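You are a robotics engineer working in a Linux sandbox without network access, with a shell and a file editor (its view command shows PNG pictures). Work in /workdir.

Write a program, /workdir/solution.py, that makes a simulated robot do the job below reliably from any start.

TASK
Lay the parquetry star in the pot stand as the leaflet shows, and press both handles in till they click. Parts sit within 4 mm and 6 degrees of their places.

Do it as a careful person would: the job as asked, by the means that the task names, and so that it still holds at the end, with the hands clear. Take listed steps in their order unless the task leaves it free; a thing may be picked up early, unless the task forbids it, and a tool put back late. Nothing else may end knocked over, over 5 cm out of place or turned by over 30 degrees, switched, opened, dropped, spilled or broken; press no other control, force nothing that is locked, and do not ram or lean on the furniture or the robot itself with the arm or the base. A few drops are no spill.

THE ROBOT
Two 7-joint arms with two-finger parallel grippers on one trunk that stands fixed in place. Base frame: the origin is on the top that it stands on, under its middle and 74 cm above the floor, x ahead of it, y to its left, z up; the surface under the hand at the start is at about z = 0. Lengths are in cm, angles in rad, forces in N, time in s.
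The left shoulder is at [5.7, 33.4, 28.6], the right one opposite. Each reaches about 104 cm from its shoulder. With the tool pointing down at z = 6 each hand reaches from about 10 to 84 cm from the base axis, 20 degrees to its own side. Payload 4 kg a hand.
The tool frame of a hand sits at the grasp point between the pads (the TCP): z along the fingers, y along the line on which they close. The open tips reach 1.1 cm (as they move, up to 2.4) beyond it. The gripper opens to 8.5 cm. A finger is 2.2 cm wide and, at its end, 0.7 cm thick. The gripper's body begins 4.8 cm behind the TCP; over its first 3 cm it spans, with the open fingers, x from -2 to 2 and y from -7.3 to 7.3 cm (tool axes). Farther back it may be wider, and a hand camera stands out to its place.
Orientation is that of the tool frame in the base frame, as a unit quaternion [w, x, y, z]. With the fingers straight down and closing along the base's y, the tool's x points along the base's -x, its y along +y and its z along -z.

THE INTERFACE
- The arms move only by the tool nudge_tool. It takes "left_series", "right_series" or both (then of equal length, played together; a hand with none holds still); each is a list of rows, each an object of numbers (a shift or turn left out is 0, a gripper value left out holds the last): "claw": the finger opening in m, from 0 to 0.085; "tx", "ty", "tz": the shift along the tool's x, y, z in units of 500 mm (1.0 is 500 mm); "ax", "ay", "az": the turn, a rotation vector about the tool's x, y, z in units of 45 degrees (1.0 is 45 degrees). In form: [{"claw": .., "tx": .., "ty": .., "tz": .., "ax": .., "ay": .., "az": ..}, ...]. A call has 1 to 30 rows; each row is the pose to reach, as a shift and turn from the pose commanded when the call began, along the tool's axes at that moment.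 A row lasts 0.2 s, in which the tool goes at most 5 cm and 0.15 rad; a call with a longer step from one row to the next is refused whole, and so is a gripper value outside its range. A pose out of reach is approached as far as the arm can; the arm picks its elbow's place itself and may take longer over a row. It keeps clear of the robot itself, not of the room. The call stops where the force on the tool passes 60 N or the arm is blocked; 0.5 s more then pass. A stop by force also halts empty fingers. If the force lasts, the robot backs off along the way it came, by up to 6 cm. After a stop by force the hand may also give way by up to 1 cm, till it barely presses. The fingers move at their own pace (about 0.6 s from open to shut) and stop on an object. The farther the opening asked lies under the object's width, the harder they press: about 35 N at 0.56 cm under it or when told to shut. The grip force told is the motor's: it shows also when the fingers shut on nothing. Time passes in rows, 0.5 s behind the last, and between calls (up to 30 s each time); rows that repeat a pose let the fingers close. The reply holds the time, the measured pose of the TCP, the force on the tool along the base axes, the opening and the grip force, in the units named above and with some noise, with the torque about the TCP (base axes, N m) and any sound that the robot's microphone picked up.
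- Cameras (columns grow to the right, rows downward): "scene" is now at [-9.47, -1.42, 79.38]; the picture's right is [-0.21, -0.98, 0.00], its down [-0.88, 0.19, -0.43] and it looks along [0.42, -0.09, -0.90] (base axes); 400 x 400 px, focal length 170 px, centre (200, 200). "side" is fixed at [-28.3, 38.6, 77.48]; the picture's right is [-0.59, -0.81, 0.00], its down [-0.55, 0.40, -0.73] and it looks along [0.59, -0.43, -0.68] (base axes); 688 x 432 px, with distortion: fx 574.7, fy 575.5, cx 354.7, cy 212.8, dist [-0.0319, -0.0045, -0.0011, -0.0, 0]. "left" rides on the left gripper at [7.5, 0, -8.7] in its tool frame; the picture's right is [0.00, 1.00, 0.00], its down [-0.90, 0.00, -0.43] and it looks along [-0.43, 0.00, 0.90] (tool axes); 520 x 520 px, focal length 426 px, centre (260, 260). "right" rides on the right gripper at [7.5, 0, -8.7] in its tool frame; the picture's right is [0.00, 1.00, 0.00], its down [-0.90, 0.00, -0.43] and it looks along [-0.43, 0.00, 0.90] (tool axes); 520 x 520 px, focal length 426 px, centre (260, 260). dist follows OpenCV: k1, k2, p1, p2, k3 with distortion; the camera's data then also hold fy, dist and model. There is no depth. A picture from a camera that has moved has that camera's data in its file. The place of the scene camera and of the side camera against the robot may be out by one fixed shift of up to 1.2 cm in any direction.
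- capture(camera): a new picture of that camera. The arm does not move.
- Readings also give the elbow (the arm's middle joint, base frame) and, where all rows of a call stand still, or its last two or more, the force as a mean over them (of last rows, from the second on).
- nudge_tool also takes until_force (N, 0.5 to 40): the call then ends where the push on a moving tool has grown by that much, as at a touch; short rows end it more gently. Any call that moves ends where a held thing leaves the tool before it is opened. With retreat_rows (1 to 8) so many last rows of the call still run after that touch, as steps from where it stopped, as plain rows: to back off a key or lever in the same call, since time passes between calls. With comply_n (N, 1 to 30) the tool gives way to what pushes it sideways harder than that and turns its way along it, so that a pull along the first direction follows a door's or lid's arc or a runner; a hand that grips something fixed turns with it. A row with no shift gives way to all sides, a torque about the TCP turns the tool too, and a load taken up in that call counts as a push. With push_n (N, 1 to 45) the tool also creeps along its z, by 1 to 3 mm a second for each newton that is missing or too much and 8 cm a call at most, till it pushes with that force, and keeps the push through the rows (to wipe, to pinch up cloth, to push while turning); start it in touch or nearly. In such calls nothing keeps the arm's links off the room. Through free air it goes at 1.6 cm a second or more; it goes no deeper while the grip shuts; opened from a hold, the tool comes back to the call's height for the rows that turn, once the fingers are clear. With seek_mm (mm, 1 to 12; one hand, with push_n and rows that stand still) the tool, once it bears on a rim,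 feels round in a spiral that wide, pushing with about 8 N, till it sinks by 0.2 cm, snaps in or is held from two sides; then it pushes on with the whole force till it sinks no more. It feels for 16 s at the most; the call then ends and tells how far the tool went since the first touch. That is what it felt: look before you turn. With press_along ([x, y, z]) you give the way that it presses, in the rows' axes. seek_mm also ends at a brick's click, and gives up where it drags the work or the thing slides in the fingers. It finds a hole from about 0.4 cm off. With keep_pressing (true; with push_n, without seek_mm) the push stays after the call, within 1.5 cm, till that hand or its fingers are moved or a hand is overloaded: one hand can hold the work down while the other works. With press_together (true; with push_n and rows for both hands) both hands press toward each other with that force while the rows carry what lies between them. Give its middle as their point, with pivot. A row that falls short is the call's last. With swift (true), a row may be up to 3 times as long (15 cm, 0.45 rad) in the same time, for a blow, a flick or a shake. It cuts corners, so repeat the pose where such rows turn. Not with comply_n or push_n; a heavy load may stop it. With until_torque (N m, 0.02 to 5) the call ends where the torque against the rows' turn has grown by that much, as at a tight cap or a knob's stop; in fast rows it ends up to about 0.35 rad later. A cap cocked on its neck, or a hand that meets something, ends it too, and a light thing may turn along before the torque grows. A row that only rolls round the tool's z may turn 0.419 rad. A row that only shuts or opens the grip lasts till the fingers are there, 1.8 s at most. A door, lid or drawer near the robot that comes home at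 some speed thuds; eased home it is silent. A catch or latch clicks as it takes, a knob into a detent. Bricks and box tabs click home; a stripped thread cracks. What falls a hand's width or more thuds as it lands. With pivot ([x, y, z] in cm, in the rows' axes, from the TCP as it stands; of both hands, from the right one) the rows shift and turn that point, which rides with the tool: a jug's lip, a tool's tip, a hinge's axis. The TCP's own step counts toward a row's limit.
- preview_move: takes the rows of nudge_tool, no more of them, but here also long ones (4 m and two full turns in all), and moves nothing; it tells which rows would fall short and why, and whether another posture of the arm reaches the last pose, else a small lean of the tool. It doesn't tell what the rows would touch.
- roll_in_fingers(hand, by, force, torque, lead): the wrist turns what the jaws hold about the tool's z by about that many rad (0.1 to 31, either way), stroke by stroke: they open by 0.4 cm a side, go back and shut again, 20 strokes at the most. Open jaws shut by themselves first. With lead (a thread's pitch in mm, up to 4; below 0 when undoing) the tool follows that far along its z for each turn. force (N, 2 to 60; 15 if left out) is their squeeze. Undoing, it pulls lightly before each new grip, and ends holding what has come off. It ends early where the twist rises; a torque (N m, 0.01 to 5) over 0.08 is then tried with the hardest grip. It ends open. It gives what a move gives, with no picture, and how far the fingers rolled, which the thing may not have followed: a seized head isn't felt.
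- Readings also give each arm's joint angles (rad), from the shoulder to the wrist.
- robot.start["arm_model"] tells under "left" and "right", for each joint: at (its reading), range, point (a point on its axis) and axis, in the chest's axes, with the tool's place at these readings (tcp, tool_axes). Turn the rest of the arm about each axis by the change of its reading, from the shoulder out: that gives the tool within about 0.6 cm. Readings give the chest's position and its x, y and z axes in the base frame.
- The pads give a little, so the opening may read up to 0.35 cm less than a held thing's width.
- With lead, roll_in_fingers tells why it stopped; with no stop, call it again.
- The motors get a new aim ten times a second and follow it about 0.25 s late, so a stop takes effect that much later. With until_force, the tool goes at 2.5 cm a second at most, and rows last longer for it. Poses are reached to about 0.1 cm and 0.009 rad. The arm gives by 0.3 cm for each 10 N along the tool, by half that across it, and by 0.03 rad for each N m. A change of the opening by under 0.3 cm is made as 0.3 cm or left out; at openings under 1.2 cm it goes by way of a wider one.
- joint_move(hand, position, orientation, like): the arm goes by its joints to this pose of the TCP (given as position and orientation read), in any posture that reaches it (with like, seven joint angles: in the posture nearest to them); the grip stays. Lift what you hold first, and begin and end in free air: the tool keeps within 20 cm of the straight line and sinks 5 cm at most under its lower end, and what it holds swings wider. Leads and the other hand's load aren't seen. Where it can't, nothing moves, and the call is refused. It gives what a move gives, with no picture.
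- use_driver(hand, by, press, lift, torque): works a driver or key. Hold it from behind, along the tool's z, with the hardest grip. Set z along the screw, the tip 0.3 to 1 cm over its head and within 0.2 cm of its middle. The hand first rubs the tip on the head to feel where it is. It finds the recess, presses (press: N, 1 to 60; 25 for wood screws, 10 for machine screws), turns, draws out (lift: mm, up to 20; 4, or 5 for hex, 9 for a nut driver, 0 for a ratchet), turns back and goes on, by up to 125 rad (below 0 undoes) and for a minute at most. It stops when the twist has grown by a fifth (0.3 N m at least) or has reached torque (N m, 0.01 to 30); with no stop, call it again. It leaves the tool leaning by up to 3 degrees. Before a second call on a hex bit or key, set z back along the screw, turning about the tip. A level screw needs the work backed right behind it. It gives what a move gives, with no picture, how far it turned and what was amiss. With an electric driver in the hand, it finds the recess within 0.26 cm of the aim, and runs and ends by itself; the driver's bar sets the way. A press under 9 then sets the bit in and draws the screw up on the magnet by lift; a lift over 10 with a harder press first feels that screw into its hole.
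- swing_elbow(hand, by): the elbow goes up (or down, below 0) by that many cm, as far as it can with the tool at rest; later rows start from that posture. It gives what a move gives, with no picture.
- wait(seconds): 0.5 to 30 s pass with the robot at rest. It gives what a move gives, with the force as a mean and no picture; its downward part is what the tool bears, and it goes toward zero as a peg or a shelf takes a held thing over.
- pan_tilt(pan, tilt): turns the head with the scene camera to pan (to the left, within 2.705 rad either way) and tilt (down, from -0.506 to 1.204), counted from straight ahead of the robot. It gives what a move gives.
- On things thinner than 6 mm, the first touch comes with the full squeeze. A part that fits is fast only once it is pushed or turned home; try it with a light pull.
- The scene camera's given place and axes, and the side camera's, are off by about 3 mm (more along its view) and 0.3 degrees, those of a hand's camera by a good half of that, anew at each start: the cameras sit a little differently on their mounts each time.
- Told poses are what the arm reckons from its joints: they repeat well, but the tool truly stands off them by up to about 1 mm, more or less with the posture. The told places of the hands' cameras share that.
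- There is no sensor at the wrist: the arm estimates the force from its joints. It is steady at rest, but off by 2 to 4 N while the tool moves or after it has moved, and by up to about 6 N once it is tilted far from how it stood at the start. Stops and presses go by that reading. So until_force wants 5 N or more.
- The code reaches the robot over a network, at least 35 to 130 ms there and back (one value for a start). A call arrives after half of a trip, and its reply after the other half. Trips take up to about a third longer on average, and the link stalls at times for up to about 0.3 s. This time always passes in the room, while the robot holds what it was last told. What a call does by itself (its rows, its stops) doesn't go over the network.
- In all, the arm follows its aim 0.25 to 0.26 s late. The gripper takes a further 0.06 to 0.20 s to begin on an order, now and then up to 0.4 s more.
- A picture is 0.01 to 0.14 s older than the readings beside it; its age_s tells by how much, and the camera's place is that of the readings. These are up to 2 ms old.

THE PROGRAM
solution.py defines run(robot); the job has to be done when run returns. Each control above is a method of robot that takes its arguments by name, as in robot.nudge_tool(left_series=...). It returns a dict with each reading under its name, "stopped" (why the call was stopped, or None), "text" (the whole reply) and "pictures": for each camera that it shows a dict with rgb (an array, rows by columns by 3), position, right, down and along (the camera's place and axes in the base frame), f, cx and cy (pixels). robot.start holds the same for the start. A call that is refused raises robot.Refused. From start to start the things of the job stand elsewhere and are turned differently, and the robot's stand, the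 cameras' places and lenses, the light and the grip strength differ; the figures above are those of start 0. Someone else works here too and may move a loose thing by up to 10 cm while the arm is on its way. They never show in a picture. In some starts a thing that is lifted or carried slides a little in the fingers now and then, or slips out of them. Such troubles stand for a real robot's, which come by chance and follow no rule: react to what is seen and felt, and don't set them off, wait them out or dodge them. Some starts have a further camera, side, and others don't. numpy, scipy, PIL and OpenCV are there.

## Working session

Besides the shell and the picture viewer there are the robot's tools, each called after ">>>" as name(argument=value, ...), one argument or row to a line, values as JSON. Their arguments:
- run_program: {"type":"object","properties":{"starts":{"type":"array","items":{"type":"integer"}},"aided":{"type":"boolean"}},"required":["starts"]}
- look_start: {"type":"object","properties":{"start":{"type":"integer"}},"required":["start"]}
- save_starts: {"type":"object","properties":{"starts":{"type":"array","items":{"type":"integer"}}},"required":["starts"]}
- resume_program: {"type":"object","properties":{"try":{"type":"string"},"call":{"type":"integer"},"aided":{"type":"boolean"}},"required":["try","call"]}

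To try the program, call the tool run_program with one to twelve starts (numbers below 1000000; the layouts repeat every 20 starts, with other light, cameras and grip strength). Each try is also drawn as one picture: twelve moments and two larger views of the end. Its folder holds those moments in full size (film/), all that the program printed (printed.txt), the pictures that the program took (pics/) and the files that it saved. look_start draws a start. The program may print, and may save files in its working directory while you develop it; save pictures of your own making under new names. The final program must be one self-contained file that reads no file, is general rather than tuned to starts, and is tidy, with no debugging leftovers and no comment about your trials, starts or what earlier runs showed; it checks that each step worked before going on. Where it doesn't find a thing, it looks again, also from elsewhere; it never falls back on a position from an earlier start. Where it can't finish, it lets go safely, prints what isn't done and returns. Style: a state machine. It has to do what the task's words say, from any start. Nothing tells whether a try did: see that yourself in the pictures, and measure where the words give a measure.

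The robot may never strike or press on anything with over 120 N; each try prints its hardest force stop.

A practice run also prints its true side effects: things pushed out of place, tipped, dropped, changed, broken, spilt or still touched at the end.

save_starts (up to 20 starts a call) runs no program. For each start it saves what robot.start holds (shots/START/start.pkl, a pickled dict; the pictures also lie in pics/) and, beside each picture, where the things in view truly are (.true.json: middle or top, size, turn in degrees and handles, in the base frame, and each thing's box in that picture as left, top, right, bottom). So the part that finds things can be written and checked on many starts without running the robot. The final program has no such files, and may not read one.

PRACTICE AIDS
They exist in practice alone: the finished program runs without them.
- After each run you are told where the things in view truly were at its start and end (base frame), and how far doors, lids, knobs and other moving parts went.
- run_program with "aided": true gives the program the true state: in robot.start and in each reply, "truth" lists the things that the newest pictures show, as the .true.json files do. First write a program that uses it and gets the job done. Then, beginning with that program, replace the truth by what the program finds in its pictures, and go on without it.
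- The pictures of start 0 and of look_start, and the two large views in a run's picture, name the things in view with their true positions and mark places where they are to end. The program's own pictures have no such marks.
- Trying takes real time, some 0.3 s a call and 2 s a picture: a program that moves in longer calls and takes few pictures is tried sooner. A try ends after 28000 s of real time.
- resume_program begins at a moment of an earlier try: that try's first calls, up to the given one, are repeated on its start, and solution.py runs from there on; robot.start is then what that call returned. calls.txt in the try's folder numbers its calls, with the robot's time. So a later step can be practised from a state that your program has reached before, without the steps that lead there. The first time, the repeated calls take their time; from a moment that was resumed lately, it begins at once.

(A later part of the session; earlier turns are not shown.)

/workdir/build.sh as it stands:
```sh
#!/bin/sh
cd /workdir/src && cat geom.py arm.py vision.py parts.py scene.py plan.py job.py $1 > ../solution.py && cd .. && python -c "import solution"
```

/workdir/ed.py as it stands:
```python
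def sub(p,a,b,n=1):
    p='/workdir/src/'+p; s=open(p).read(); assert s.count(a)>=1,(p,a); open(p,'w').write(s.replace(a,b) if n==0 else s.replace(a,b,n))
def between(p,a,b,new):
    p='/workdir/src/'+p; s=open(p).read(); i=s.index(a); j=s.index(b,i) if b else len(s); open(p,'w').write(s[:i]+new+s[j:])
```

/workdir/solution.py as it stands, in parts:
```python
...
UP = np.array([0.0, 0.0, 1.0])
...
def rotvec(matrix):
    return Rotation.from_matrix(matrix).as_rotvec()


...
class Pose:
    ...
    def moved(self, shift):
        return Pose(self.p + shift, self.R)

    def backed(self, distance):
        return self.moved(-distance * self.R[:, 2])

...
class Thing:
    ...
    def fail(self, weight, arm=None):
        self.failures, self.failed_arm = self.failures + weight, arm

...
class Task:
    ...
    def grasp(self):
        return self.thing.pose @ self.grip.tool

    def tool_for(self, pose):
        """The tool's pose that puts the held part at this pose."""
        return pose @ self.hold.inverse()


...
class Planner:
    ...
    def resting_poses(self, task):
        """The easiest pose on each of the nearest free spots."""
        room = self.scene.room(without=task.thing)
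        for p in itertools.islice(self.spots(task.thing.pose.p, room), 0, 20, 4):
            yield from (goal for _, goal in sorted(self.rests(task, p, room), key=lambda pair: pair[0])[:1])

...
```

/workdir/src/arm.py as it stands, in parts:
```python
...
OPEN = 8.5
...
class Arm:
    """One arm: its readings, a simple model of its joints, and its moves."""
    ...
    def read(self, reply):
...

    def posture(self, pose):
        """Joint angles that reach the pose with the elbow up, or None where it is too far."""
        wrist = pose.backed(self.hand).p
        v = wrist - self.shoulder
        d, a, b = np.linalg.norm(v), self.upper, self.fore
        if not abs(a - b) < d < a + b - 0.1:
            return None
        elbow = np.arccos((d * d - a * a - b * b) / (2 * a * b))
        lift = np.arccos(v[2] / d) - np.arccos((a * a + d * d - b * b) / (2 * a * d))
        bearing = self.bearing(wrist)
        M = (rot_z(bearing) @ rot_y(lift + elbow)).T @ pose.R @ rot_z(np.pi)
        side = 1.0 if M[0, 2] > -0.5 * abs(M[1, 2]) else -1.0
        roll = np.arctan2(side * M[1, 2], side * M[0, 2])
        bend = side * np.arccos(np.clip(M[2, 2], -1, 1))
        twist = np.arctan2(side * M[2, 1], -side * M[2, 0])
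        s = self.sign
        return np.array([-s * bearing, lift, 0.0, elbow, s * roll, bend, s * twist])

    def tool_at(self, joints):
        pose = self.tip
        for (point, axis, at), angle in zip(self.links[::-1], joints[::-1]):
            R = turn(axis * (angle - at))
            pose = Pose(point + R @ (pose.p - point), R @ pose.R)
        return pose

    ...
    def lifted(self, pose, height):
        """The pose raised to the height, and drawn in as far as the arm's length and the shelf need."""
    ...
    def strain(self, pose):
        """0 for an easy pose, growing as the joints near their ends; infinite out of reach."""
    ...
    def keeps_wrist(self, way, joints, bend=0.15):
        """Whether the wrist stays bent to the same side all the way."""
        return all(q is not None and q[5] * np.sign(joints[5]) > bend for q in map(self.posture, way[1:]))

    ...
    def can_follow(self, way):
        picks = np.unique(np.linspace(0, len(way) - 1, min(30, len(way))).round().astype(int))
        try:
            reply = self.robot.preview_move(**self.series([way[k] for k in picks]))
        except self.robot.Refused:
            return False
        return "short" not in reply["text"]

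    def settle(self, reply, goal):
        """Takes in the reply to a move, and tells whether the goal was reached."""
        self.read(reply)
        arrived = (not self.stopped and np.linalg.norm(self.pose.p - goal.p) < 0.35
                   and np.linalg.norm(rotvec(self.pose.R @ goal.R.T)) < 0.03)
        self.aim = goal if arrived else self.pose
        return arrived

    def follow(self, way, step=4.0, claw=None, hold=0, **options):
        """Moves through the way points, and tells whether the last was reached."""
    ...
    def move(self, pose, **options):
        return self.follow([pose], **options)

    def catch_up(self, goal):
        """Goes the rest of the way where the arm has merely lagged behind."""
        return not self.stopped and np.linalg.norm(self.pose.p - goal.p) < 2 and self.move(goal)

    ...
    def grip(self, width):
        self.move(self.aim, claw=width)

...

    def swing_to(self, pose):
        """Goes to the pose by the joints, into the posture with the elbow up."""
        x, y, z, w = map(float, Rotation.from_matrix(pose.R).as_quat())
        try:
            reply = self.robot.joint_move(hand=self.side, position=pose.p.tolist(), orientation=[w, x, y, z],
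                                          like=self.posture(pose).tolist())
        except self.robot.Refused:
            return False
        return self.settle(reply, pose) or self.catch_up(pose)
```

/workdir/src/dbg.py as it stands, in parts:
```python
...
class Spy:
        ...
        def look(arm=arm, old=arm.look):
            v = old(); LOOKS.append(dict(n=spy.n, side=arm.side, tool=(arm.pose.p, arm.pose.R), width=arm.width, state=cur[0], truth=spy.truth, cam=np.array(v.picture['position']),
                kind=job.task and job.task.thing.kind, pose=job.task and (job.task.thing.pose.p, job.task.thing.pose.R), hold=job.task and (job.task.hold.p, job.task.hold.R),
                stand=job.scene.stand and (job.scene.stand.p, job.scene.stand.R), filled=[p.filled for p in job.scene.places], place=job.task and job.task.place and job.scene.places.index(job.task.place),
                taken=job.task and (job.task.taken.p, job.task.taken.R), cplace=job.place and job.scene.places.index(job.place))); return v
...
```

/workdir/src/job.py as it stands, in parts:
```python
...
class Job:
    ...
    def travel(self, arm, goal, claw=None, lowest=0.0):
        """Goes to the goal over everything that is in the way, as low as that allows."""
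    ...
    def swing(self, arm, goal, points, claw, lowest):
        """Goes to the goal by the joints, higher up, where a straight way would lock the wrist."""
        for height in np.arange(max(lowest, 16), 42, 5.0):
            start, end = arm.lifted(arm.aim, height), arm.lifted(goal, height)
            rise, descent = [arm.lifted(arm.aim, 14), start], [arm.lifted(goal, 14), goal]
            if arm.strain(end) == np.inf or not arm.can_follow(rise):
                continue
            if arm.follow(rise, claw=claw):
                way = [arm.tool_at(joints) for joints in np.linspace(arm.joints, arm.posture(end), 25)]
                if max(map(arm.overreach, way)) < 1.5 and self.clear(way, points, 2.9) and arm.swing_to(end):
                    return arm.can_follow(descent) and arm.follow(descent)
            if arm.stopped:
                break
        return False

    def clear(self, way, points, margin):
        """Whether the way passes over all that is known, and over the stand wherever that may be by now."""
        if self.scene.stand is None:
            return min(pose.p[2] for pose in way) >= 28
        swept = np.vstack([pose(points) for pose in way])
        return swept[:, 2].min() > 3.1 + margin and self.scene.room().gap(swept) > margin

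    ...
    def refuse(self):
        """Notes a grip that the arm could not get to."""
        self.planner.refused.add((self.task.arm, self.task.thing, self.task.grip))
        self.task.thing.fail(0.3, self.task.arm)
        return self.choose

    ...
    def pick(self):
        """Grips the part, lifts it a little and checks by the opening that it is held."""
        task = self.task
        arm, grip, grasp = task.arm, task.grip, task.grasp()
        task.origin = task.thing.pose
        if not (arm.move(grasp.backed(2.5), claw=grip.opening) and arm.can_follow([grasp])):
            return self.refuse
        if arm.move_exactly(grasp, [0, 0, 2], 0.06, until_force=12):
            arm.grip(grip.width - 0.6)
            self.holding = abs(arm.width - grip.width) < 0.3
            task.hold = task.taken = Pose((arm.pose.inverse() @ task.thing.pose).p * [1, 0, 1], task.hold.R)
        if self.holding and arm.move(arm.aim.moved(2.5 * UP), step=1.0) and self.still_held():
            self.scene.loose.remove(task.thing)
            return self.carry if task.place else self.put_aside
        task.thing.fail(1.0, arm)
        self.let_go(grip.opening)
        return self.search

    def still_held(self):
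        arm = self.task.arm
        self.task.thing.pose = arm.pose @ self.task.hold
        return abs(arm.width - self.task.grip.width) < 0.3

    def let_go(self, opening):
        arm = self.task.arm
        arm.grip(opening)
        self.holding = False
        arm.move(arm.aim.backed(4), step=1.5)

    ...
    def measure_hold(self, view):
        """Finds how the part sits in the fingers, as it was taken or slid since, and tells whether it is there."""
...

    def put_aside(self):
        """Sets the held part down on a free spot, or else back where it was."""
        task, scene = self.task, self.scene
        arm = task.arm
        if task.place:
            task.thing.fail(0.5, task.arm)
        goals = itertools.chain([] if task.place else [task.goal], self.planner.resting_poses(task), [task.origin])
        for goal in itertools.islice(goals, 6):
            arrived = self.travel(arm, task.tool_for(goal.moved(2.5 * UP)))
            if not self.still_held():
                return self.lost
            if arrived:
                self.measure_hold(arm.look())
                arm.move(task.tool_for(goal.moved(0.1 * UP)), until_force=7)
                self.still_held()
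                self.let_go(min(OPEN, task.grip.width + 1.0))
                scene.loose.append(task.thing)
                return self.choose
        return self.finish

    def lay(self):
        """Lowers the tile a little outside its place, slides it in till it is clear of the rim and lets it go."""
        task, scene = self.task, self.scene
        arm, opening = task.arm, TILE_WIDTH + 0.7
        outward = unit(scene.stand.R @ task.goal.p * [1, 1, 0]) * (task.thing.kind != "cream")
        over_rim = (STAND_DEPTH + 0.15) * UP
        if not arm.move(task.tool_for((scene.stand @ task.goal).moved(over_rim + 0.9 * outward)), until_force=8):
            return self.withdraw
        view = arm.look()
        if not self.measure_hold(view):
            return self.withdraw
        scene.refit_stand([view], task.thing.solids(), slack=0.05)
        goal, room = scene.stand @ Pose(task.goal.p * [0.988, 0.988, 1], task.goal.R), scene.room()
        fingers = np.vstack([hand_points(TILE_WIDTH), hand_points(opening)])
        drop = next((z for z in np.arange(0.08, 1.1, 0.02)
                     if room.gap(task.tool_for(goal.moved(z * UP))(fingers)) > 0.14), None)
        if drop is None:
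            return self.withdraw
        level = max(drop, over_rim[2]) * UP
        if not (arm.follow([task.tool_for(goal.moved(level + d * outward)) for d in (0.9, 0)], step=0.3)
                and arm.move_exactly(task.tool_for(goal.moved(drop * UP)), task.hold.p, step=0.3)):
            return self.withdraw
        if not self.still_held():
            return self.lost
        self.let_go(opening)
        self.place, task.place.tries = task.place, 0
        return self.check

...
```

```bash
cd /workdir && cat src/dbg.py; cat lg.sh; ls | head -80; ls tries 2>/dev/null | tail -30
```

```text
import pickle, time, traceback
np.set_printoptions(precision=2, suppress=True, linewidth=200)
LOG, LOOKS, PERCH = [], [], False
class Spy:
    def __init__(s, r): s.r = r; s.start = r.start; s.Refused = r.Refused; s.n = 0; s.truth = []; s.t = 0; s.events = []
    def __getattr__(s, n):
        def f(**k):
            s.n += 1
            try: d = getattr(s.r, n)(**k)
            except s.Refused as e:
                LOG.append(f'    [{s.n}] {n} REFUSED {str(e)[:160]}'); raise
            T = d.get('truth')
            if T is not None: s.truth = T.get('things', []) if isinstance(T, dict) else T
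            s.t = d.get('time_s', s.t)
            if n == 'preview_move':
                if 'short' in d['text']: LOG.append(f'    [{s.n}] preview {d["text"][:260]!r}')
            elif n == 'joint_move': LOG.append(f'    [{s.n}] joint_move {d.get("stopped")} dq {np.abs(np.array(d[k["hand"] + "_joint angles"]) - k["like"]).max():.2f}')
            elif d.get('stopped') or d.get('heard'): LOG.append(f'    [{s.n}] {n} stopped={d.get("stopped")} heard={d.get("heard")} F={d.get("left_force")} {d.get("right_force")}')
            return d
        return f
def terr(spy, kind, pose):
    P = pose([0, 0, -1.7 if kind == 'handle' else -.65]); T = [t for t in spy.truth if kind in t['name']]
    if not T: return ''
    t = min(T, key=lambda t: flat_distance(P, t['centre']))
    yaw = np.degrees(pose.yaw if kind != 'handle' else np.arctan2(pose.R[1, 1], pose.R[0, 1]) + np.pi / 2)
    return f"err {P - t['centre']} yaw {wrap(yaw - t['yaw'], 180):.1f} tilt {np.degrees(pose.tilt):.1f}/{t['tilt']}"
def run(robot):
    spy = Spy(robot); job = Job(spy); cur = ['']; t0 = time.time()
    for arm in job.arms:
        def look(arm=arm, old=arm.look):
            v = old(); LOOKS.append(dict(n=spy.n, side=arm.side, tool=(arm.pose.p, arm.pose.R), width=arm.width, state=cur[0], truth=spy.truth, cam=np.array(v.picture['position']),
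                kind=job.task and job.task.thing.kind, pose=job.task and (job.task.thing.pose.p, job.task.thing.pose.R), hold=job.task and (job.task.hold.p, job.task.hold.R),
                stand=job.scene.stand and (job.scene.stand.p, job.scene.stand.R), filled=[p.filled for p in job.scene.places], place=job.task and job.task.place and job.scene.places.index(job.task.place),
                taken=job.task and (job.task.taken.p, job.task.taken.R), cplace=job.place and job.scene.places.index(job.place))); return v
        arm.look = look
        def settle(reply, goal, arm=arm, old=arm.settle):
            ok = old(reply, goal)
            if not ok and not arm.stopped and cur[0] != 'press': LOG.append(f'    [{spy.n}] short {arm.side} {arm.pose.p - goal.p} {np.linalg.norm(rotvec(arm.pose.R @ goal.R.T)):.3f} q {arm.joints}')
            return ok
        arm.settle = settle
    names = [n for n in 'retract correct survey choose approach refuse search pick lost carry align put_aside lay withdraw check insert press review inspect regain_stand nudge feel relocate shove slide'.split() if hasattr(job, n)]
    for n in names:
        def st(n=n, old=getattr(job, n)):
            cur[0] = n; c0 = time.process_time(); k = len(LOG); n0 = spy.n
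            try: nxt = old()
            except Exception as e:
                if not isinstance(e, spy.Refused): LOG.append(traceback.format_exc()); print('EXC', LOG[-1][-300:])
                raise
            t = job.task; info = ''
            if n == 'survey': info = ' '.join(f'{k}:{sum(x.kind == k for x in job.scene.loose)}' for k in ORDER)
            elif n == 'choose' and t and nxt.__name__ == 'approach': info = f'{t.thing.kind} {t.thing.pose.p} {t.arm.side} w{t.grip.width}/{t.grip.opening} cost {t.cost:.1f} -> {job.scene.places.index(t.place) if t.place else t.goal.p} {"SWING" * t.swings}'
            elif n in ('search', 'shove'): info = ' '.join(f'{x.kind} {x.pose.p} {terr(spy, x.kind, x.pose)}' for x in job.scene.loose if flat_distance(x.pose.p, job.thing.pose.p) < 6)
            elif n in ('approach', 'align'): info = terr(spy, t.thing.kind, t.thing.pose)
            if n in ('align', 'lay', 'insert'): d = t.hold @ t.grip.tool; info += f' hold {t.hold.p - t.grip.tool.inverse().p} {np.degrees(rotvec(d.R))} stand {job.scene.stand.p} {np.degrees(job.scene.stand.yaw):.1f}'
            if n in ('check', 'feel'): info = terr(spy, job.place.kind, job.scene.stand @ job.place.pose)
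            if n == 'check' and job.place.seen: o = (job.scene.stand @ job.place.pose).inverse() @ job.place.seen; info += f' off {o.p} {np.degrees(o.yaw):.1f}'
            if n == 'inspect': info = ''.join('.ftD'[int(p.filled) + int(p.true) + int(p.home)] for p in job.scene.places) + str([(x.kind, x.pose.p) for x in job.scene.loose if job.scene.over_stand(x)])
            LOG.insert(k, f'{n0:4d} {spy.t:5.0f}s {n}>{nxt.__name__} {info} cpu {time.process_time() - c0:.1f}')
            return nxt
        st.__name__ = n; setattr(job, n, st)
    if PERCH:
        old_lay = job.lay; rng = np.random.default_rng(int(robot.start['left_position'][0] * 100))
        def lay():
            t = job.task
            if t.thing.kind == 'red' and not t.thing.failures:
                o = unit(t.goal.p * [1, 1, 0]); t.goal = t.goal.moved(rng.uniform(.1, .45) * o + rng.uniform(-.2, .2) * np.cross(UP, o))
            return old_lay()
        job.lay = lay
    job.STEP_LIMIT = 260
    try: job.run()
    except Exception: LOG.append(traceback.format_exc()); print(LOG[-1][-700:])
    open('log.txt', 'w').write('\n'.join(LOG) + '\n')
    S = job.scene; pk = lambda p: p and (p.p, p.R)
    pickle.dump(dict(looks=LOOKS, cams={a.side: (pk(a.mount), a.tint) for a in job.arms}, board=pk(S.board), leaflet=pk(S.leaflet)), open('looks.pkl', 'wb'))
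    from collections import Counter
    print(f'{spy.t:.0f}s sim {time.time() - t0:.0f}s real', {k: v for k, v in Counter(l.split()[2].split('>')[0] for l in LOG if l[:4].strip().isdigit()).items() if k not in ('choose', 'carry', 'align', 'check')})
#!/bin/sh
# lg.sh RUN [from-call] [lines]: the unusual lines of a log
for d in runs/$1*; do echo "== $d"; awk -v f=${2:-0} '/^ *[0-9]+ +[0-9]+s/{n=$1} n>=f' $d/log.txt | grep -vE 'approach>pick|pick>carry|carry>align|align>(lay|insert)|lay>check|choose>(approach|feel|nudge|press|inspect)|check>choose|feel>choose' | sed -E 's/ cpu .*//; s/hand would fall short: row [0-9, ]*//; s/\(1 is at the shoulder\)//; s/; the commanded pose.*//; s/stopped=stopped in //; s/the force on the tool changed by as much as was asked/touch/' | cut -c1-150 | head -${3:-25}; done
all.txt
base.py
build.sh
cal.py
dv.py
e1.py
e2.py
ed.py
ev.py
lg.sh
lib.py
mont.py
pics
rp.py
runs
shots
solution.py
src
start0
t1.py
t10.py
t11.py
t12.py
t13.py
t14.py
t15.py
t16.py
t17.py
t2.py
t3.py
t4.py
t5.py
t6.py
t7.py
t8.py
t9.py
u1.py
u2.py
u3.py
u4.py
u5.py
u6.py
v
w1.py
w2.py
w3.py
w4.py
w5.py
w6.py
w7.py
w8.py
```

```bash
cd /workdir && ls runs | tail -25; awk '$1>=505 && $1<=560' runs/029_start5017/calls.txt | cut -c1-200; tail -3 runs/029_start5017/calls.txt | cut -c1-200; ls runs/030*
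```

```text
027_start412
027_start413
027_start418
027_start419
028_start5000
028_start5001
028_start5002
028_start5003
028_start5004
028_start5005
028_start5006
028_start5007
028_start5008
028_start5009
029_start5010
029_start5011
029_start5012
029_start5013
029_start5014
029_start5015
029_start5016
029_start5017
029_start5018
029_start5019
030_start5017
505 688.9 s nudge_tool
506 689.0 s preview_move
507 691.8 s nudge_tool
508 691.8 s capture
509 691.9 s preview_move
510 695.7 s nudge_tool
511 695.8 s capture
512 695.9 s preview_move
513 701.3 s nudge_tool
514 702.7 s nudge_tool
515 702.8 s capture
516 704.7 s preview_move
517 705.7 s nudge_tool
518 716.4 s joint_move
519 716.5 s preview_move
520 717.5 s nudge_tool
521 717.5 s capture
522 717.6 s preview_move
523 718.6 s nudge_tool
524 718.7 s preview_move
525 719.9 s nudge_tool
526 720.0 s preview_move
527 721.2 s nudge_tool
528 722.5 s joint_move
529 722.6 s preview_move
530 724.4 s nudge_tool
531 724.5 s capture
532 726.3 s nudge_tool
533 726.3 s preview_move
534 727.9 s nudge_tool
535 729.4 s nudge_tool
536 730.6 s nudge_tool
537 732.9 s nudge_tool
538 734.1 s nudge_tool
539 735.3 s nudge_tool
540 735.4 s preview_move
541 742.1 s nudge_tool
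539 735.3 s nudge_tool
540 735.4 s preview_move
541 742.1 s nudge_tool
calls.txt
film
film.png
printed.txt
solution.py
```

```bash
cd /workdir && grep -h "joint_move" runs/*/log.txt | sed -E 's/^ *\[[0-9]+\] //' | awk '{print}' | sed -E 's/dq ([0-9])\..*/dq \1/' | sort | uniq -c | sort -rn | head -20; grep -c joint_move runs/028*/calls.txt runs/029*/calls.txt
```

```text
    112 joint_move REFUSED it found no way there; nothing moved
     33 joint_move None dq 0
      1 joint_move stopped (right hand): the held thing left the tool; the commanded pose is now the measured one dq 2
runs/028_start5000/calls.txt:0
runs/028_start5001/calls.txt:0
runs/028_start5002/calls.txt:0
runs/028_start5003/calls.txt:0
runs/028_start5004/calls.txt:0
runs/028_start5005/calls.txt:0
runs/028_start5006/calls.txt:2
runs/028_start5007/calls.txt:0
runs/028_start5008/calls.txt:0
runs/028_start5009/calls.txt:0
runs/029_start5010/calls.txt:0
runs/029_start5011/calls.txt:0
runs/029_start5012/calls.txt:0
runs/029_start5013/calls.txt:0
runs/029_start5014/calls.txt:1
runs/029_start5015/calls.txt:0
runs/029_start5016/calls.txt:0
runs/029_start5017/calls.txt:2
runs/029_start5018/calls.txt:0
runs/029_start5019/calls.txt:0
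```

```bash
cd /workdir && cat runs/030_start5017/printed.txt | head -20; cat runs/030_start5017/solution.py; grep -B3 -A2 "joint_move REFUSED" runs/02[2-7]*/log.txt | cut -c1-170 | head -40
```

```text
[37.96, 21.82, 15.97] [0.726, 0.75, 0.019, 1.944, -2.004, 0.827, 2.683] [27.8, -14.32, 59.3] 8.51 None
time_s: 716.4
left_position: [14.68, 59.57, 31.97]
left_orientation: [-0.002, 0.966, 0.257, 0.0]
left_force: [1.1, 0.1, 0.4]
left_wrist_torque: [-0.1, 0.23, 0.11]
left_width: 8.48
left_grip_force: 0.1
left_joint angles: [0.024, -0.218, 1.073, 1.904, 0.199, 1.344, 0.475]
left_elbow: [-2.5, 34.11, 69.
def run(robot):
    s = robot.start
    print(s["right_position"], s["right_joint angles"], s["right_elbow"], s["right_width"], s["stopped"])
    print(s["text"][:300])
runs/022_start306/log.txt- 611   926s approach>pick err [-0.01  0.05  0.15] yaw -0.0 tilt 90.1/91 cpu 1.0
runs/022_start306/log.txt- 621   933s pick>carry  cpu 0.0
runs/022_start306/log.txt- 627   950s carry>align  cpu 0.1
runs/022_start306/log.txt:    [632] joint_move REFUSED it found no way there; nothing moved
runs/022_start306/log.txt-    [635] joint_move None dq 0.02
runs/022_start306/log.txt- 637   950s align>insert err [0.04 0.01 0.03] yaw 0.4 tilt 1.0/1 hold [ 0.07 -0.06  0.07] [ 0.57 -0.67  0.35] stand [ 27.13 -14.95   2.58] -0.3 
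--
runs/025_start326/log.txt- 573   913s approach>pick err [-0.14  0.05  0.01] yaw 0.6 tilt 90.0/91 cpu 1.4
runs/025_start326/log.txt- 583   920s pick>carry  cpu 0.0
runs/025_start326/log.txt- 588   941s carry>align  cpu 0.2
runs/025_start326/log.txt:    [597] joint_move REFUSED it found no way there; nothing moved
runs/025_start326/log.txt-    [600] joint_move None dq 0.01
runs/025_start326/log.txt- 602   941s align>insert err [-0.08 -0.01  0.04] yaw -0.2 tilt 1.2/1 hold [-0.05  0.05  0.08] [-0.22 -1.15 -0.08] stand [ 26.91 -15.02   2.61] 0
--
runs/027_start406/log.txt- 739  1151s approach>pick err [-0.13 -0.16  0.08] yaw 0.2 tilt 90.0/91 cpu 1.5
runs/027_start406/log.txt- 746  1159s pick>carry  cpu 0.0
runs/027_start406/log.txt- 753  1182s carry>align  cpu 0.2
runs/027_start406/log.txt:    [762] joint_move REFUSED it found no way there; nothing moved
runs/027_start406/log.txt-    [764] short left [0.01 0.36 0.05] 0.006 q [ 0.56 -0.05  0.39  1.86 -0.51  1.27 -1.6 ]
runs/027_start406/log.txt-    [767] joint_move None dq 0.01
```

```bash
cd /workdir && cat src/geom.py src/arm.py > solution.py && cat >> solution.py <<'E'

def run(robot):
    import pickle
    s = {k: v for k, v in robot.start.items() if k != 'pictures'}
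    pickle.dump(s, open('s.pkl', 'wb'))
    print(s["right_position"], s["right_orientation"], s["right_joint angles"], 'arm_model' in s)
E
```

```text
(no output)
```

>>> resume_program(
  try="029_start5017",
  call=517,
)

```text
start 5017: the program ran to its end; ended at 706 s after 0 calls; force stops 0; side effects: none; picture: runs/031_start5017/film.png
truly, at the start (base frame, cm): cream diamond middle [35.2, 38.2, 0.7], turned -178.0 degrees; black diamond middle [22.7, 25.7, 1.6], turned 31.0 degrees; cream diamond middle [23.2, -23.7, 1.6], turned -14.0 degrees; black diamond middle [32.0, -17.1, 1.6], turned 24.0 degrees; cream diamond middle [40.8, 16.5, 1.6], turned -8.0 degrees; black diamond middle [43.0, -24.0, 1.6], turned -92.0 degrees; red diamond middle [32.0, 17.1, 1.6], turned 24.0 degrees; red diamond middle [17.9, 3.7, 1.4], turned -79.0 degrees; red diamond middle [42.5, 24.7, 1.6], turned 156.0 degrees; red diamond middle [23.2, -16.5, 1.6], turned -14.0 degrees; red diamond middle [40.8, -16.5, 1.6], turned -8.0 degrees; red diamond middle [32.0, -24.3, 1.6], turned 24.0 degrees; bar handle middle [32.0, 31.2, 3.5], turned -90.0 degrees; bar handle middle [31.4, -36.4, 0.9], turned -89.0 degrees; pot stand middle [32.0, 0.0, 1.8], turned -90.0 degrees; parquetry project board middle [32.0, 0.0, 1.2], turned -90.0 degrees
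truly, at the end (base frame, cm): cream diamond middle [32.0, -3.7, 2.6], turned 90.0 degrees; black diamond middle [28.9, -1.8, 2.6], turned 30.0 degrees; cream diamond middle [28.9, 1.9, 2.6], turned -30.0 degrees; black diamond middle [35.0, -1.8, 2.6], turned -30.0 degrees; cream diamond middle [35.1, 1.8, 2.6], turned 30.0 degrees; black diamond middle [32.0, 3.6, 2.6], turned -90.0 degrees; red diamond middle [35.1, 5.4, 2.6], turned -30.0 degrees; red diamond middle [25.7, -0.1, 2.6], turned -90.0 degrees; red diamond middle [28.8, -5.4, 2.6], turned 150.0 degrees; red diamond middle [35.1, -5.5, 2.6], turned 30.0 degrees; red diamond middle [28.8, 5.4, 2.6], turned 30.0 degrees; red diamond middle [38.2, -0.1, 2.6], turned 90.0 degrees; bar handle middle [32.0, 31.2, 3.5], turned -90.0 degrees; bar handle middle [31.4, -36.4, 0.9], turned -89.0 degrees; pot stand middle [32.0, 0.0, 1.8], turned -90.0 degrees; parquetry project board middle [32.0, 0.0, 1.2], turned -90.0 degrees
[31.83, 0.03, 16.0] [-0.002, 1.0, -0.005, 0.001] [1.112, 0.433, 0.286, 1.836, -0.155, 0.89, -0.763] True
```

```bash
cd /workdir && cat src/geom.py src/arm.py > solution.py && cat >> solution.py <<'E'

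def run(robot):
    np.set_printoptions(precision=2, suppress=True, linewidth=200)
    arm = Arm(robot, "right")
    qa = arm.joints
    end = arm.tool_at(np.array([0.726, 0.75, 0.019, 1.944, -2.004, 0.827, 2.683]))
    like = arm.posture(end)
    print(end.p, like)
    for name, qb in (("like", like), ("flip", np.array([0.726, 0.75, 0.019, 1.944, -2.004, 0.827, 2.683]))):
        P = np.array([arm.tool_at(q).p for q in np.linspace(qa, qb, 11)])
        print(name, P[:, 2], np.linalg.norm(P - np.linspace(P[0], P[-1], 11), axis=1))
    mid = (qa + like) / 2
    for q in (mid, like):
        pose = arm.tool_at(q)
        x, y, z, w = map(float, Rotation.from_matrix(pose.R).as_quat())
        try:
            r = robot.joint_move(hand="right", position=pose.p.tolist(), orientation=[w, x, y, z], like=q.tolist())
            print(q, r["right_joint angles"], r["right_position"], r["stopped"], r["time_s"])
        except robot.Refused as e:
            print(e)
E
```

```text
(no output)
```

>>> resume_program(
  try="029_start5017",
  call=517,
)

```text
start 5017: the program ran to its end; ended at 717 s after 2 calls; force stops 0; side effects: none; picture: runs/032_start5017/film.png
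truly, at the start (base frame, cm): cream diamond middle [35.2, 38.2, 0.7], turned -178.0 degrees; black diamond middle [22.7, 25.7, 1.6], turned 31.0 degrees; cream diamond middle [23.2, -23.7, 1.6], turned -14.0 degrees; black diamond middle [32.0, -17.1, 1.6], turned 24.0 degrees; cream diamond middle [40.8, 16.5, 1.6], turned -8.0 degrees; black diamond middle [43.0, -24.0, 1.6], turned -92.0 degrees; red diamond middle [32.0, 17.1, 1.6], turned 24.0 degrees; red diamond middle [17.9, 3.7, 1.4], turned -79.0 degrees; red diamond middle [42.5, 24.7, 1.6], turned 156.0 degrees; red diamond middle [23.2, -16.5, 1.6], turned -14.0 degrees; red diamond middle [40.8, -16.5, 1.6], turned -8.0 degrees; red diamond middle [32.0, -24.3, 1.6], turned 24.0 degrees; bar handle middle [32.0, 31.2, 3.5], turned -90.0 degrees; bar handle middle [31.4, -36.4, 0.9], turned -89.0 degrees; pot stand middle [32.0, 0.0, 1.8], turned -90.0 degrees; parquetry project board middle [32.0, 0.0, 1.2], turned -90.0 degrees
truly, at the end (base frame, cm): cream diamond middle [32.0, -3.7, 2.6], turned 90.0 degrees; black diamond middle [28.9, -1.8, 2.6], turned 30.0 degrees; cream diamond middle [28.9, 1.9, 2.6], turned -30.0 degrees; black diamond middle [35.0, -1.8, 2.6], turned -30.0 degrees; cream diamond middle [35.1, 1.8, 2.6], turned 30.0 degrees; black diamond middle [32.0, 3.6, 2.6], turned -90.0 degrees; red diamond middle [35.1, 5.4, 2.6], turned -30.0 degrees; red diamond middle [25.7, -0.1, 2.6], turned -90.0 degrees; red diamond middle [28.8, -5.4, 2.6], turned 150.0 degrees; red diamond middle [35.1, -5.5, 2.6], turned 30.0 degrees; red diamond middle [28.8, 5.4, 2.6], turned 30.0 degrees; red diamond middle [38.2, -0.1, 2.6], turned 90.0 degrees; bar handle middle [32.0, 31.2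, 3.5], turned -90.0 degrees; bar handle middle [31.4, -36.4, 0.9], turned -89.0 degrees; pot stand middle [32.0, 0.0, 1.8], turned -90.0 degrees; parquetry project board middle [32.0, 0.0, 1.2], turned -90.0 degrees
[37.97 21.81 16.01] [ 0.71  0.75  0.    1.94 -2.01  0.82  2.69]
like [15.98 14.67 13.96 13.76 13.95 14.4  14.99 15.56 16.   16.18 16.02] [ 0.    3.7   6.67  8.84 10.19 10.66 10.26  8.96  6.8   3.8   0.  ]
flip [15.98 14.67 13.96 13.75 13.93 14.38 14.95 15.53 15.96 16.16 16.01] [ 0.    3.7   6.67  8.85 10.2  10.68 10.28  8.99  6.82  3.81  0.  ]
[ 0.91  0.59  0.14  1.89 -1.08  0.85  0.96] [0.878, 0.588, 0.089, 1.89, -1.056, 0.822, 0.941] [24.75, 14.16, 14.44] None 711.4
[ 0.71  0.75  0.    1.94 -2.01  0.82  2.69] [0.717, 0.749, 0.005, 1.941, -1.997, 0.815, 2.681] [37.92, 21.85, 15.99] None 717.1
```

```bash
cd /workdir && cat ed.py && python - <<'E'
from ed import *
sub('arm.py', '''    def posture(self, pose):
        """Joint angles that reach the pose with the elbow up, or None where it is too far."""''',
'''    def posture(self, pose, side=None):
        """Joint angles that reach the pose with the elbow up, or None where it is too far.

        The wrist is bent to the given side, or else to the one that needs little roll."""''')
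sub('arm.py', '''        side = 1.0 if M[0, 2] > -0.5 * abs(M[1, 2]) else -1.0
''', '''        side = side or (1.0 if M[0, 2] > -0.5 * abs(M[1, 2]) else -1.0)
''')
sub('arm.py', '''    def swing_to(self, pose):
        """Goes to the pose by the joints, into the posture with the elbow up."""''',
'''    def swing_to(self, pose, joints):
        """Goes to the pose by the joints, and tells whether it is there with the wrist bent as in these."""''')
sub('arm.py', 'like=self.posture(pose).tolist())', 'like=joints.tolist())')
sub('arm.py', '''        return self.settle(reply, pose) or self.catch_up(pose)''',
'''        return (self.settle(reply, pose) or self.catch_up(pose)) and self.joints[5] * joints[5] > 0''')
sub('job.py', '''        for height in np.arange(max(lowest, 16), 42, 5.0):
            start, end = arm.lifted(arm.aim, height), arm.lifted(goal, height)
            rise, descent = [arm.lifted(arm.aim, 14), start], [arm.lifted(goal, 14), goal]
            if arm.strain(end) == np.inf or not arm.can_follow(rise):
                continue
            if arm.follow(rise, claw=claw):
                way = [arm.tool_at(joints) for joints in np.linspace(arm.joints, arm.posture(end), 25)]
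                if max(map(arm.overreach, way)) < 1.5 and self.clear(way, points, 2.9) and arm.swing_to(end):
''', '''        final = arm.posture(goal)
        for height in np.arange(max(lowest, 16), 42, 5.0):
            start, end = arm.lifted(arm.aim, height), arm.lifted(goal, height)
            rise, descent = [arm.lifted(arm.aim, 14), start], [arm.lifted(goal, 14), goal]
            if final is None or arm.strain(end) == np.inf or not arm.can_follow(rise):
                continue
            if arm.follow(rise, claw=claw):
                joints = arm.posture(end, np.sign(final[5]))
                way = [arm.tool_at(q) for q in np.linspace(arm.joints, joints, 25)]
                if max(map(arm.overreach, way)) < 1.5 and self.clear(way, points, 2.9) and arm.swing_to(end, joints):
''')
sub('job.py', '''        if not (arm.move(grasp.backed(2.5), claw=grip.opening) and arm.can_follow([grasp])):
            return self.refuse''', '''        if not (arm.keeps_wrist([arm.aim, grasp], arm.joints, 0.0)
                and arm.move(grasp.backed(2.5), claw=grip.opening) and arm.can_follow([grasp])):
            return self.refuse''')
between('job.py', '    def put_aside(self):', '    def lay(self):', '''    def put_aside(self):
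        """Sets the held part down on a free spot, or else back where it was; by a swing where nothing else does."""
        task, scene = self.task, self.scene
        arm = task.arm
        if task.place:
            task.thing.fail(0.5, task.arm)
        for goal in itertools.chain([] if task.place else [task.goal], self.planner.resting_poses(task), [task.origin]):
            hover = task.tool_for(goal.moved(2.5 * UP))
            arrived = arm.is_near(hover) or self.travel(arm, hover)
            if not self.still_held():
                return self.lost
            if arrived:
                self.measure_hold(arm.look())
                arm.move(task.tool_for(goal.moved(0.1 * UP)), until_force=7)
                self.still_held()
                self.let_go(min(OPEN, task.grip.width + 1.0))
                scene.loose.append(task.thing)
                return self.refuse if goal is task.origin else self.choose
        if task.swings:
            return self.finish
        task.swings = True
        return self.put_aside

''')
sub('arm.py', '''    def settle(self, reply, goal):
        """Takes in the reply to a move, and tells whether the goal was reached."""
        self.read(reply)
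        arrived = (not self.stopped and np.linalg.norm(self.pose.p - goal.p) < 0.35
                   and np.linalg.norm(rotvec(self.pose.R @ goal.R.T)) < 0.03)
''', '''    def is_near(self, goal):
        return np.linalg.norm(self.pose.p - goal.p) < 0.35 and np.linalg.norm(rotvec(self.pose.R @ goal.R.T)) < 0.03

    def settle(self, reply, goal):
        """Takes in the reply to a move, and tells whether the goal was reached."""
        self.read(reply)
        arrived = not self.stopped and self.is_near(goal)
''')
E
sed -i 's/"""Notes a grip that the arm could not get to."""/"""Notes a grip that the arm could not get to, or could not get away with."""/' src/job.py
./build.sh && awk 'length>120' solution.py; grep -n "def put_aside" -A26 src/job.py; grep -n "task.origin" src/*.py; ./build.sh dbg.py
```

```text
def sub(p,a,b,n=1):
    p='/workdir/src/'+p; s=open(p).read(); assert s.count(a)>=1,(p,a); open(p,'w').write(s.replace(a,b) if n==0 else s.replace(a,b,n))
def between(p,a,b,new):
    p='/workdir/src/'+p; s=open(p).read(); i=s.index(a); j=s.index(b,i) if b else len(s); open(p,'w').write(s[:i]+new+s[j:])
360:    def put_aside(self):
361-        """Sets the held part down on a free spot, or else back where it was; by a swing where nothing else does."""
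362-        task, scene = self.task, self.scene
363-        arm = task.arm
364-        if task.place:
365-            task.thing.fail(0.5, task.arm)
366-        for goal in itertools.chain([] if task.place else [task.goal], self.planner.resting_poses(task), [task.origin]):
367-            hover = task.tool_for(goal.moved(2.5 * UP))
368-            arrived = arm.is_near(hover) or self.travel(arm, hover)
369-            if not self.still_held():
370-                return self.lost
371-            if arrived:
372-                self.measure_hold(arm.look())
373-                arm.move(task.tool_for(goal.moved(0.1 * UP)), until_force=7)
374-                self.still_held()
375-                self.let_go(min(OPEN, task.grip.width + 1.0))
376-                scene.loose.append(task.thing)
377-                return self.refuse if goal is task.origin else self.choose
378-        if task.swings:
379-            return self.finish
380-        task.swings = True
381-        return self.put_aside
382-
383-    def lay(self):
384-        """Lowers the tile a little outside its place, slides it in till it is clear of the rim and lets it go."""
385-        task, scene = self.task, self.scene
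386-        arm, opening = task.arm, TILE_WIDTH + 0.7
src/job.py:273:        task.origin = task.thing.pose
src/job.py:366:        for goal in itertools.chain([] if task.place else [task.goal], self.planner.resting_poses(task), [task.origin]):
src/job.py:377:                return self.refuse if goal is task.origin else self.choose
```

>>> run_program(
  starts=[5017,537,557,526,534],
  aided=true,
)

```text
start 5017: the program ran to its end; ended at 1198 s after 826 calls; force stops 0; side effects: none; picture: runs/033_start5017/film.png
truly, at the start (base frame, cm): cream diamond middle [35.2, 38.2, 0.7], turned -178.0 degrees; black diamond middle [22.7, 25.7, 1.6], turned 31.0 degrees; cream diamond middle [23.2, -23.7, 1.6], turned -14.0 degrees; black diamond middle [32.0, -17.1, 1.6], turned 24.0 degrees; cream diamond middle [40.8, 16.5, 1.6], turned -8.0 degrees; black diamond middle [43.0, -24.0, 1.6], turned -92.0 degrees; red diamond middle [32.0, 17.1, 1.6], turned 24.0 degrees; red diamond middle [17.9, 3.7, 1.4], turned -79.0 degrees; red diamond middle [42.5, 24.7, 1.6], turned 156.0 degrees; red diamond middle [23.2, -16.5, 1.6], turned -14.0 degrees; red diamond middle [40.8, -16.5, 1.6], turned -8.0 degrees; red diamond middle [32.0, -24.3, 1.6], turned 24.0 degrees; bar handle middle [32.0, 31.2, 3.5], turned -90.0 degrees; bar handle middle [31.4, -36.4, 0.9], turned -89.0 degrees; pot stand middle [32.0, 0.0, 1.8], turned -90.0 degrees; parquetry project board middle [32.0, 0.0, 1.2], turned -90.0 degrees
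truly, at the end (base frame, cm): cream diamond middle [32.1, -3.6, 2.6], turned 90.0 degrees; black diamond middle [32.0, 3.6, 2.6], turned 90.0 degrees; cream diamond middle [28.8, 1.9, 2.6], turned -30.0 degrees; black diamond middle [35.3, -1.9, 2.6], turned -30.0 degrees; cream diamond middle [35.1, 1.9, 2.6], turned 30.0 degrees; black diamond middle [28.9, -1.9, 2.6], turned -150.0 degrees; red diamond middle [35.1, 5.5, 2.6], turned -29.0 degrees; red diamond middle [25.7, 0.0, 2.6], turned -89.0 degrees; red diamond middle [28.8, -5.5, 2.6], turned 150.0 degrees; red diamond middle [38.3, 0.0, 2.6], turned -90.0 degrees; red diamond middle [28.9, 5.5, 2.6], turned 30.0 degrees; red diamond middle [35.2, -5.5, 2.6], turned 30.0 degrees; bar handle middle [32.0, 9.8, 3.8], turned -90.0 degrees; bar handle middle [32.0, -9.8, 3.8], turned 90.0 degrees
The star is laid and both handles have clicked.
1198s sim 1103s real {'retract': 1, 'survey': 1, 'approach': 23, 'pick': 21, 'lay': 12, 'feel': 14, 'search': 5, 'refuse': 2, 'put_aside': 2, 'inspect': 4, 'slide': 2, 'insert': 2, 'press': 2, 'lost': 2}

start 537: the program ran to its end; ended at 1025 s after 746 calls; force stops 0; side effects: none; picture: runs/033_start537/film.png
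truly, at the start (base frame, cm): cream diamond middle [35.2, 38.2, 0.7], turned -178.0 degrees; black diamond middle [22.7, 25.7, 1.6], turned 32.0 degrees; cream diamond middle [23.2, -23.7, 1.6], turned -14.0 degrees; black diamond middle [32.0, -17.1, 1.6], turned 24.0 degrees; cream diamond middle [40.8, 16.5, 1.6], turned -8.0 degrees; black diamond middle [43.0, -24.0, 1.6], turned -92.0 degrees; red diamond middle [32.0, 17.1, 1.6], turned 24.0 degrees; red diamond middle [17.9, 3.7, 1.4], turned -79.0 degrees; red diamond middle [42.5, 24.7, 1.6], turned 156.0 degrees; red diamond middle [23.2, -16.5, 1.6], turned -14.0 degrees; red diamond middle [40.8, -16.5, 1.6], turned -8.0 degrees; red diamond middle [32.0, -24.3, 1.6], turned 24.0 degrees; bar handle middle [32.0, 31.2, 3.5], turned -90.0 degrees; bar handle middle [31.5, -36.3, 0.9], turned -89.0 degrees; parquetry leaflet middle [60.6, -0.2, 13.3], turned -89.0 degrees; pot stand middle [32.0, 0.0, 1.8], turned -90.0 degrees
truly, at the end (base frame, cm): cream diamond middle [32.0, -3.6, 2.6], turned 90.0 degrees; black diamond middle [28.9, -1.7, 2.6], turned 30.0 degrees; cream diamond middle [28.8, 1.9, 2.6], turned -30.0 degrees; black diamond middle [35.1, -1.8, 2.6], turned -30.0 degrees; cream diamond middle [35.0, 1.9, 2.6], turned 30.0 degrees; black diamond middle [31.9, 3.7, 2.6], turned -90.0 degrees; red diamond middle [35.1, 5.5, 2.6], turned -30.0 degrees; red diamond middle [25.7, -0.1, 2.6], turned -90.0 degrees; red diamond middle [28.9, -5.4, 2.6], turned 149.0 degrees; red diamond middle [35.1, -5.4, 2.6], turned 30.0 degrees; red diamond middle [28.8, 5.5, 2.6], turned 30.0 degrees; red diamond middle [38.3, -0.1, 2.6], turned 90.0 degrees; bar handle middle [32.0, 9.8, 3.8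], turned -90.0 degrees; bar handle middle [32.0, -9.8, 3.8], turned 90.0 degrees
The star is laid and both handles have clicked.
1025s sim 962s real {'retract': 1, 'survey': 1, 'approach': 18, 'pick': 18, 'lay': 12, 'feel': 13, 'lost': 2, 'search': 3, 'inspect': 5, 'put_aside': 1, 'slide': 1, 'insert': 2, 'press': 2}

start 557: the program ran to its end; ended at 1472 s after 778 calls; force stops 0; side effects: none; picture: runs/033_start557/film.png
truly, at the start (base frame, cm): cream diamond middle [35.2, 38.2, 0.7], turned -178.0 degrees; black diamond middle [22.7, 25.7, 1.6], turned 32.0 degrees; cream diamond middle [23.2, -23.7, 1.6], turned -14.0 degrees; black diamond middle [32.0, -17.1, 1.6], turned 24.0 degrees; cream diamond middle [40.8, 16.5, 1.6], turned -8.0 degrees; black diamond middle [43.0, -24.0, 1.6], turned -92.0 degrees; red diamond middle [32.0, 17.1, 1.6], turned 24.0 degrees; red diamond middle [17.9, 3.7, 1.4], turned -79.0 degrees; red diamond middle [42.5, 24.7, 1.6], turned 156.0 degrees; red diamond middle [23.2, -16.5, 1.6], turned -14.0 degrees; red diamond middle [40.8, -16.5, 1.6], turned -8.0 degrees; red diamond middle [32.0, -24.3, 1.6], turned 24.0 degrees; bar handle middle [32.0, 31.2, 3.5], turned -90.0 degrees; bar handle middle [31.5, -36.3, 0.9], turned -89.0 degrees; pot stand middle [32.0, 0.0, 1.8], turned -90.0 degrees; parquetry project board middle [32.0, 0.0, 1.2], turned -90.0 degrees
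truly, at the end (base frame, cm): cream diamond middle [29.6, 24.3, 0.7], turned 88.0 degrees; black diamond middle [17.8, -2.4, 1.6], turned 33.0 degrees; cream diamond middle [27.7, -31.6, 2.6], turned -89.0 degrees; black diamond middle [28.0, -44.9, 1.6], turned 25.0 degrees; cream diamond middle [30.7, -25.9, 2.6], turned 32.0 degrees; black diamond middle [39.2, -51.6, 1.6], turned -91.0 degrees; red diamond middle [25.1, -15.0, 2.3], turned 157.0 degrees; red diamond middle [10.9, -16.9, 0.7], turned 154.0 degrees; red diamond middle [37.6, -3.0, 1.6], turned 158.0 degrees; red diamond middle [19.2, -44.6, 1.6], turned -13.0 degrees; red diamond middle [36.8, -44.1, 1.6], turned -7.0 degrees; red diamond middle [28.2, -52.1, 1.6], turned 25.0 degrees; bar handle middle [24.0, 17.6, 0.6], turned -91.0 degrees; bar handle middle [28.0, -64.3, 0.9], turned -88.0 degrees
Not done: 1 cream not in place; 3 black not in place; 6 red not in place; 2 handle not in place
1472s sim 2234s real {'retract': 1, 'survey': 8, 'approach': 18, 'pick': 17, 'lost': 1, 'search': 14, 'inspect': 3, 'lay': 2, 'feel': 3, 'regain_stand': 1, 'put_aside': 4, 'shove': 2, 'slide': 1}

start 526: the program ran to its end; ended at 2338 s after 1193 calls; force stops 0; side effects: none; picture: runs/033_start526/film.png
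truly, at the start (base frame, cm): cream diamond middle [31.4, 27.6, 0.7], turned -83.0 degrees; black diamond middle [18.2, 1.5, 1.6], turned -14.0 degrees; cream diamond middle [18.2, -38.7, 1.6], turned -14.0 degrees; black diamond middle [27.0, -32.1, 1.6], turned 24.0 degrees; cream diamond middle [38.3, 2.0, 1.6], turned 127.0 degrees; black diamond middle [35.8, -38.7, 1.6], turned -8.0 degrees; red diamond middle [27.0, 2.1, 1.6], turned 24.0 degrees; red diamond middle [18.2, 8.7, 1.6], turned -14.0 degrees; red diamond middle [38.3, 18.2, 1.6], turned 174.0 degrees; red diamond middle [18.2, -31.5, 1.6], turned -14.0 degrees; red diamond middle [35.8, -31.5, 1.6], turned -8.0 degrees; red diamond middle [27.0, -39.3, 1.6], turned 24.0 degrees; bar handle middle [45.0, 11.3, 0.6], turned -106.0 degrees; bar handle middle [29.7, -52.7, 0.9], turned -56.0 degrees; parquetry leaflet middle [54.5, -15.0, 13.3], turned -90.0 degrees; pot stand middle [27.0, -15.0, 1.8], turned -90.0 degrees
truly, at the end (base frame, cm): cream diamond middle [23.7, -13.2, 2.6], turned 150.0 degrees; black diamond middle [26.9, -11.4, 2.6], turned -90.0 degrees; cream diamond middle [26.9, -18.7, 2.6], turned -90.0 degrees; black diamond middle [23.8, -16.8, 2.6], turned 30.0 degrees; cream diamond middle [30.0, -13.2, 2.6], turned 30.0 degrees; black diamond middle [29.9, -16.8, 2.6], turned -30.0 degrees; red diamond middle [23.7, -20.4, 2.6], turned -30.0 degrees; red diamond middle [30.0, -9.6, 2.6], turned -31.0 degrees; red diamond middle [20.6, -15.1, 2.6], turned 89.0 degrees; red diamond middle [23.8, -9.6, 2.6], turned -150.0 degrees; red diamond middle [33.1, -15.1, 2.6], turned 90.0 degrees; red diamond middle [30.1, -20.4, 2.6], turned 29.0 degrees; bar handle middle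 [43.7, 21.0, 0.6], turned 3.0 degrees; bar handle middle [26.9, -5.2, 3.8], turned 90.0 degrees
Not done: 1 handle not in place
2338s sim 2673s real {'retract': 1, 'survey': 8, 'approach': 17, 'pick': 17, 'lay': 12, 'feel': 13, 'slide': 1, 'put_aside': 4, 'inspect': 1, 'insert': 1, 'press': 1, 'lost': 1, 'search': 17, 'shove': 17}

start 534: the program ran to its end; ended at 929 s after 649 calls; force stops 0; side effects: none; picture: runs/033_start534/film.png
truly, at the start (base frame, cm): cream diamond middle [35.9, 27.1, 1.2], turned 73.0 degrees; black diamond middle [27.9, 8.0, 1.6], turned 101.0 degrees; cream diamond middle [23.2, -33.7, 1.6], turned -14.0 degrees; black diamond middle [32.0, -27.1, 1.6], turned 24.0 degrees; cream diamond middle [45.1, 6.2, 1.6], turned 90.0 degrees; black diamond middle [45.0, -35.4, 1.6], turned -11.0 degrees; red diamond middle [46.0, 14.4, 1.4], turned -89.0 degrees; red diamond middle [26.1, 16.4, 1.6], turned 13.0 degrees; red diamond middle [38.0, 14.6, 1.6], turned -164.0 degrees; red diamond middle [23.2, -26.5, 1.6], turned -14.0 degrees; red diamond middle [40.8, -26.5, 1.6], turned -8.0 degrees; red diamond middle [32.0, -34.3, 1.6], turned 24.0 degrees; bar handle middle [32.0, 21.2, 3.5], turned -90.0 degrees; bar handle middle [23.1, -46.1, 1.0], turned -91.0 degrees; parquetry leaflet middle [60.3, -7.0, 13.3], turned -91.0 degrees; pot stand middle [32.0, -10.0, 1.8], turned -90.0 degrees
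truly, at the end (base frame, cm): cream diamond middle [35.2, -8.1, 2.6], turned 30.0 degrees; black diamond middle [35.2, -11.7, 2.6], turned 150.0 degrees; cream diamond middle [28.9, -8.1, 2.6], turned -30.0 degrees; black diamond middle [32.0, -6.4, 2.6], turned 90.0 degrees; cream diamond middle [32.1, -13.7, 2.6], turned 90.0 degrees; black diamond middle [28.9, -11.9, 2.6], turned 30.0 degrees; red diamond middle [35.2, -15.4, 2.6], turned -150.0 degrees; red diamond middle [28.8, -4.5, 2.6], turned 30.0 degrees; red diamond middle [35.1, -4.5, 2.6], turned 150.0 degrees; red diamond middle [25.8, -10.0, 2.6], turned -89.0 degrees; red diamond middle [38.3, -10.0, 2.6], turned 90.0 degrees; red diamond middle [28.8, -15.4, 2.6], turned -30.0 degrees; bar handle middle [32.0, -0.2, 3.8], turned -90.0 degrees; bar handle middle [32.0, -19.8, 3.8], turned 90.0 degrees
The star is laid and both handles have clicked.
929s sim 876s real {'retract': 1, 'survey': 1, 'approach': 16, 'pick': 15, 'lay': 13, 'feel': 14, 'slide': 2, 'refuse': 1, 'withdraw': 1, 'inspect': 3, 'insert': 2, 'press': 2, 'put_aside': 1}
```

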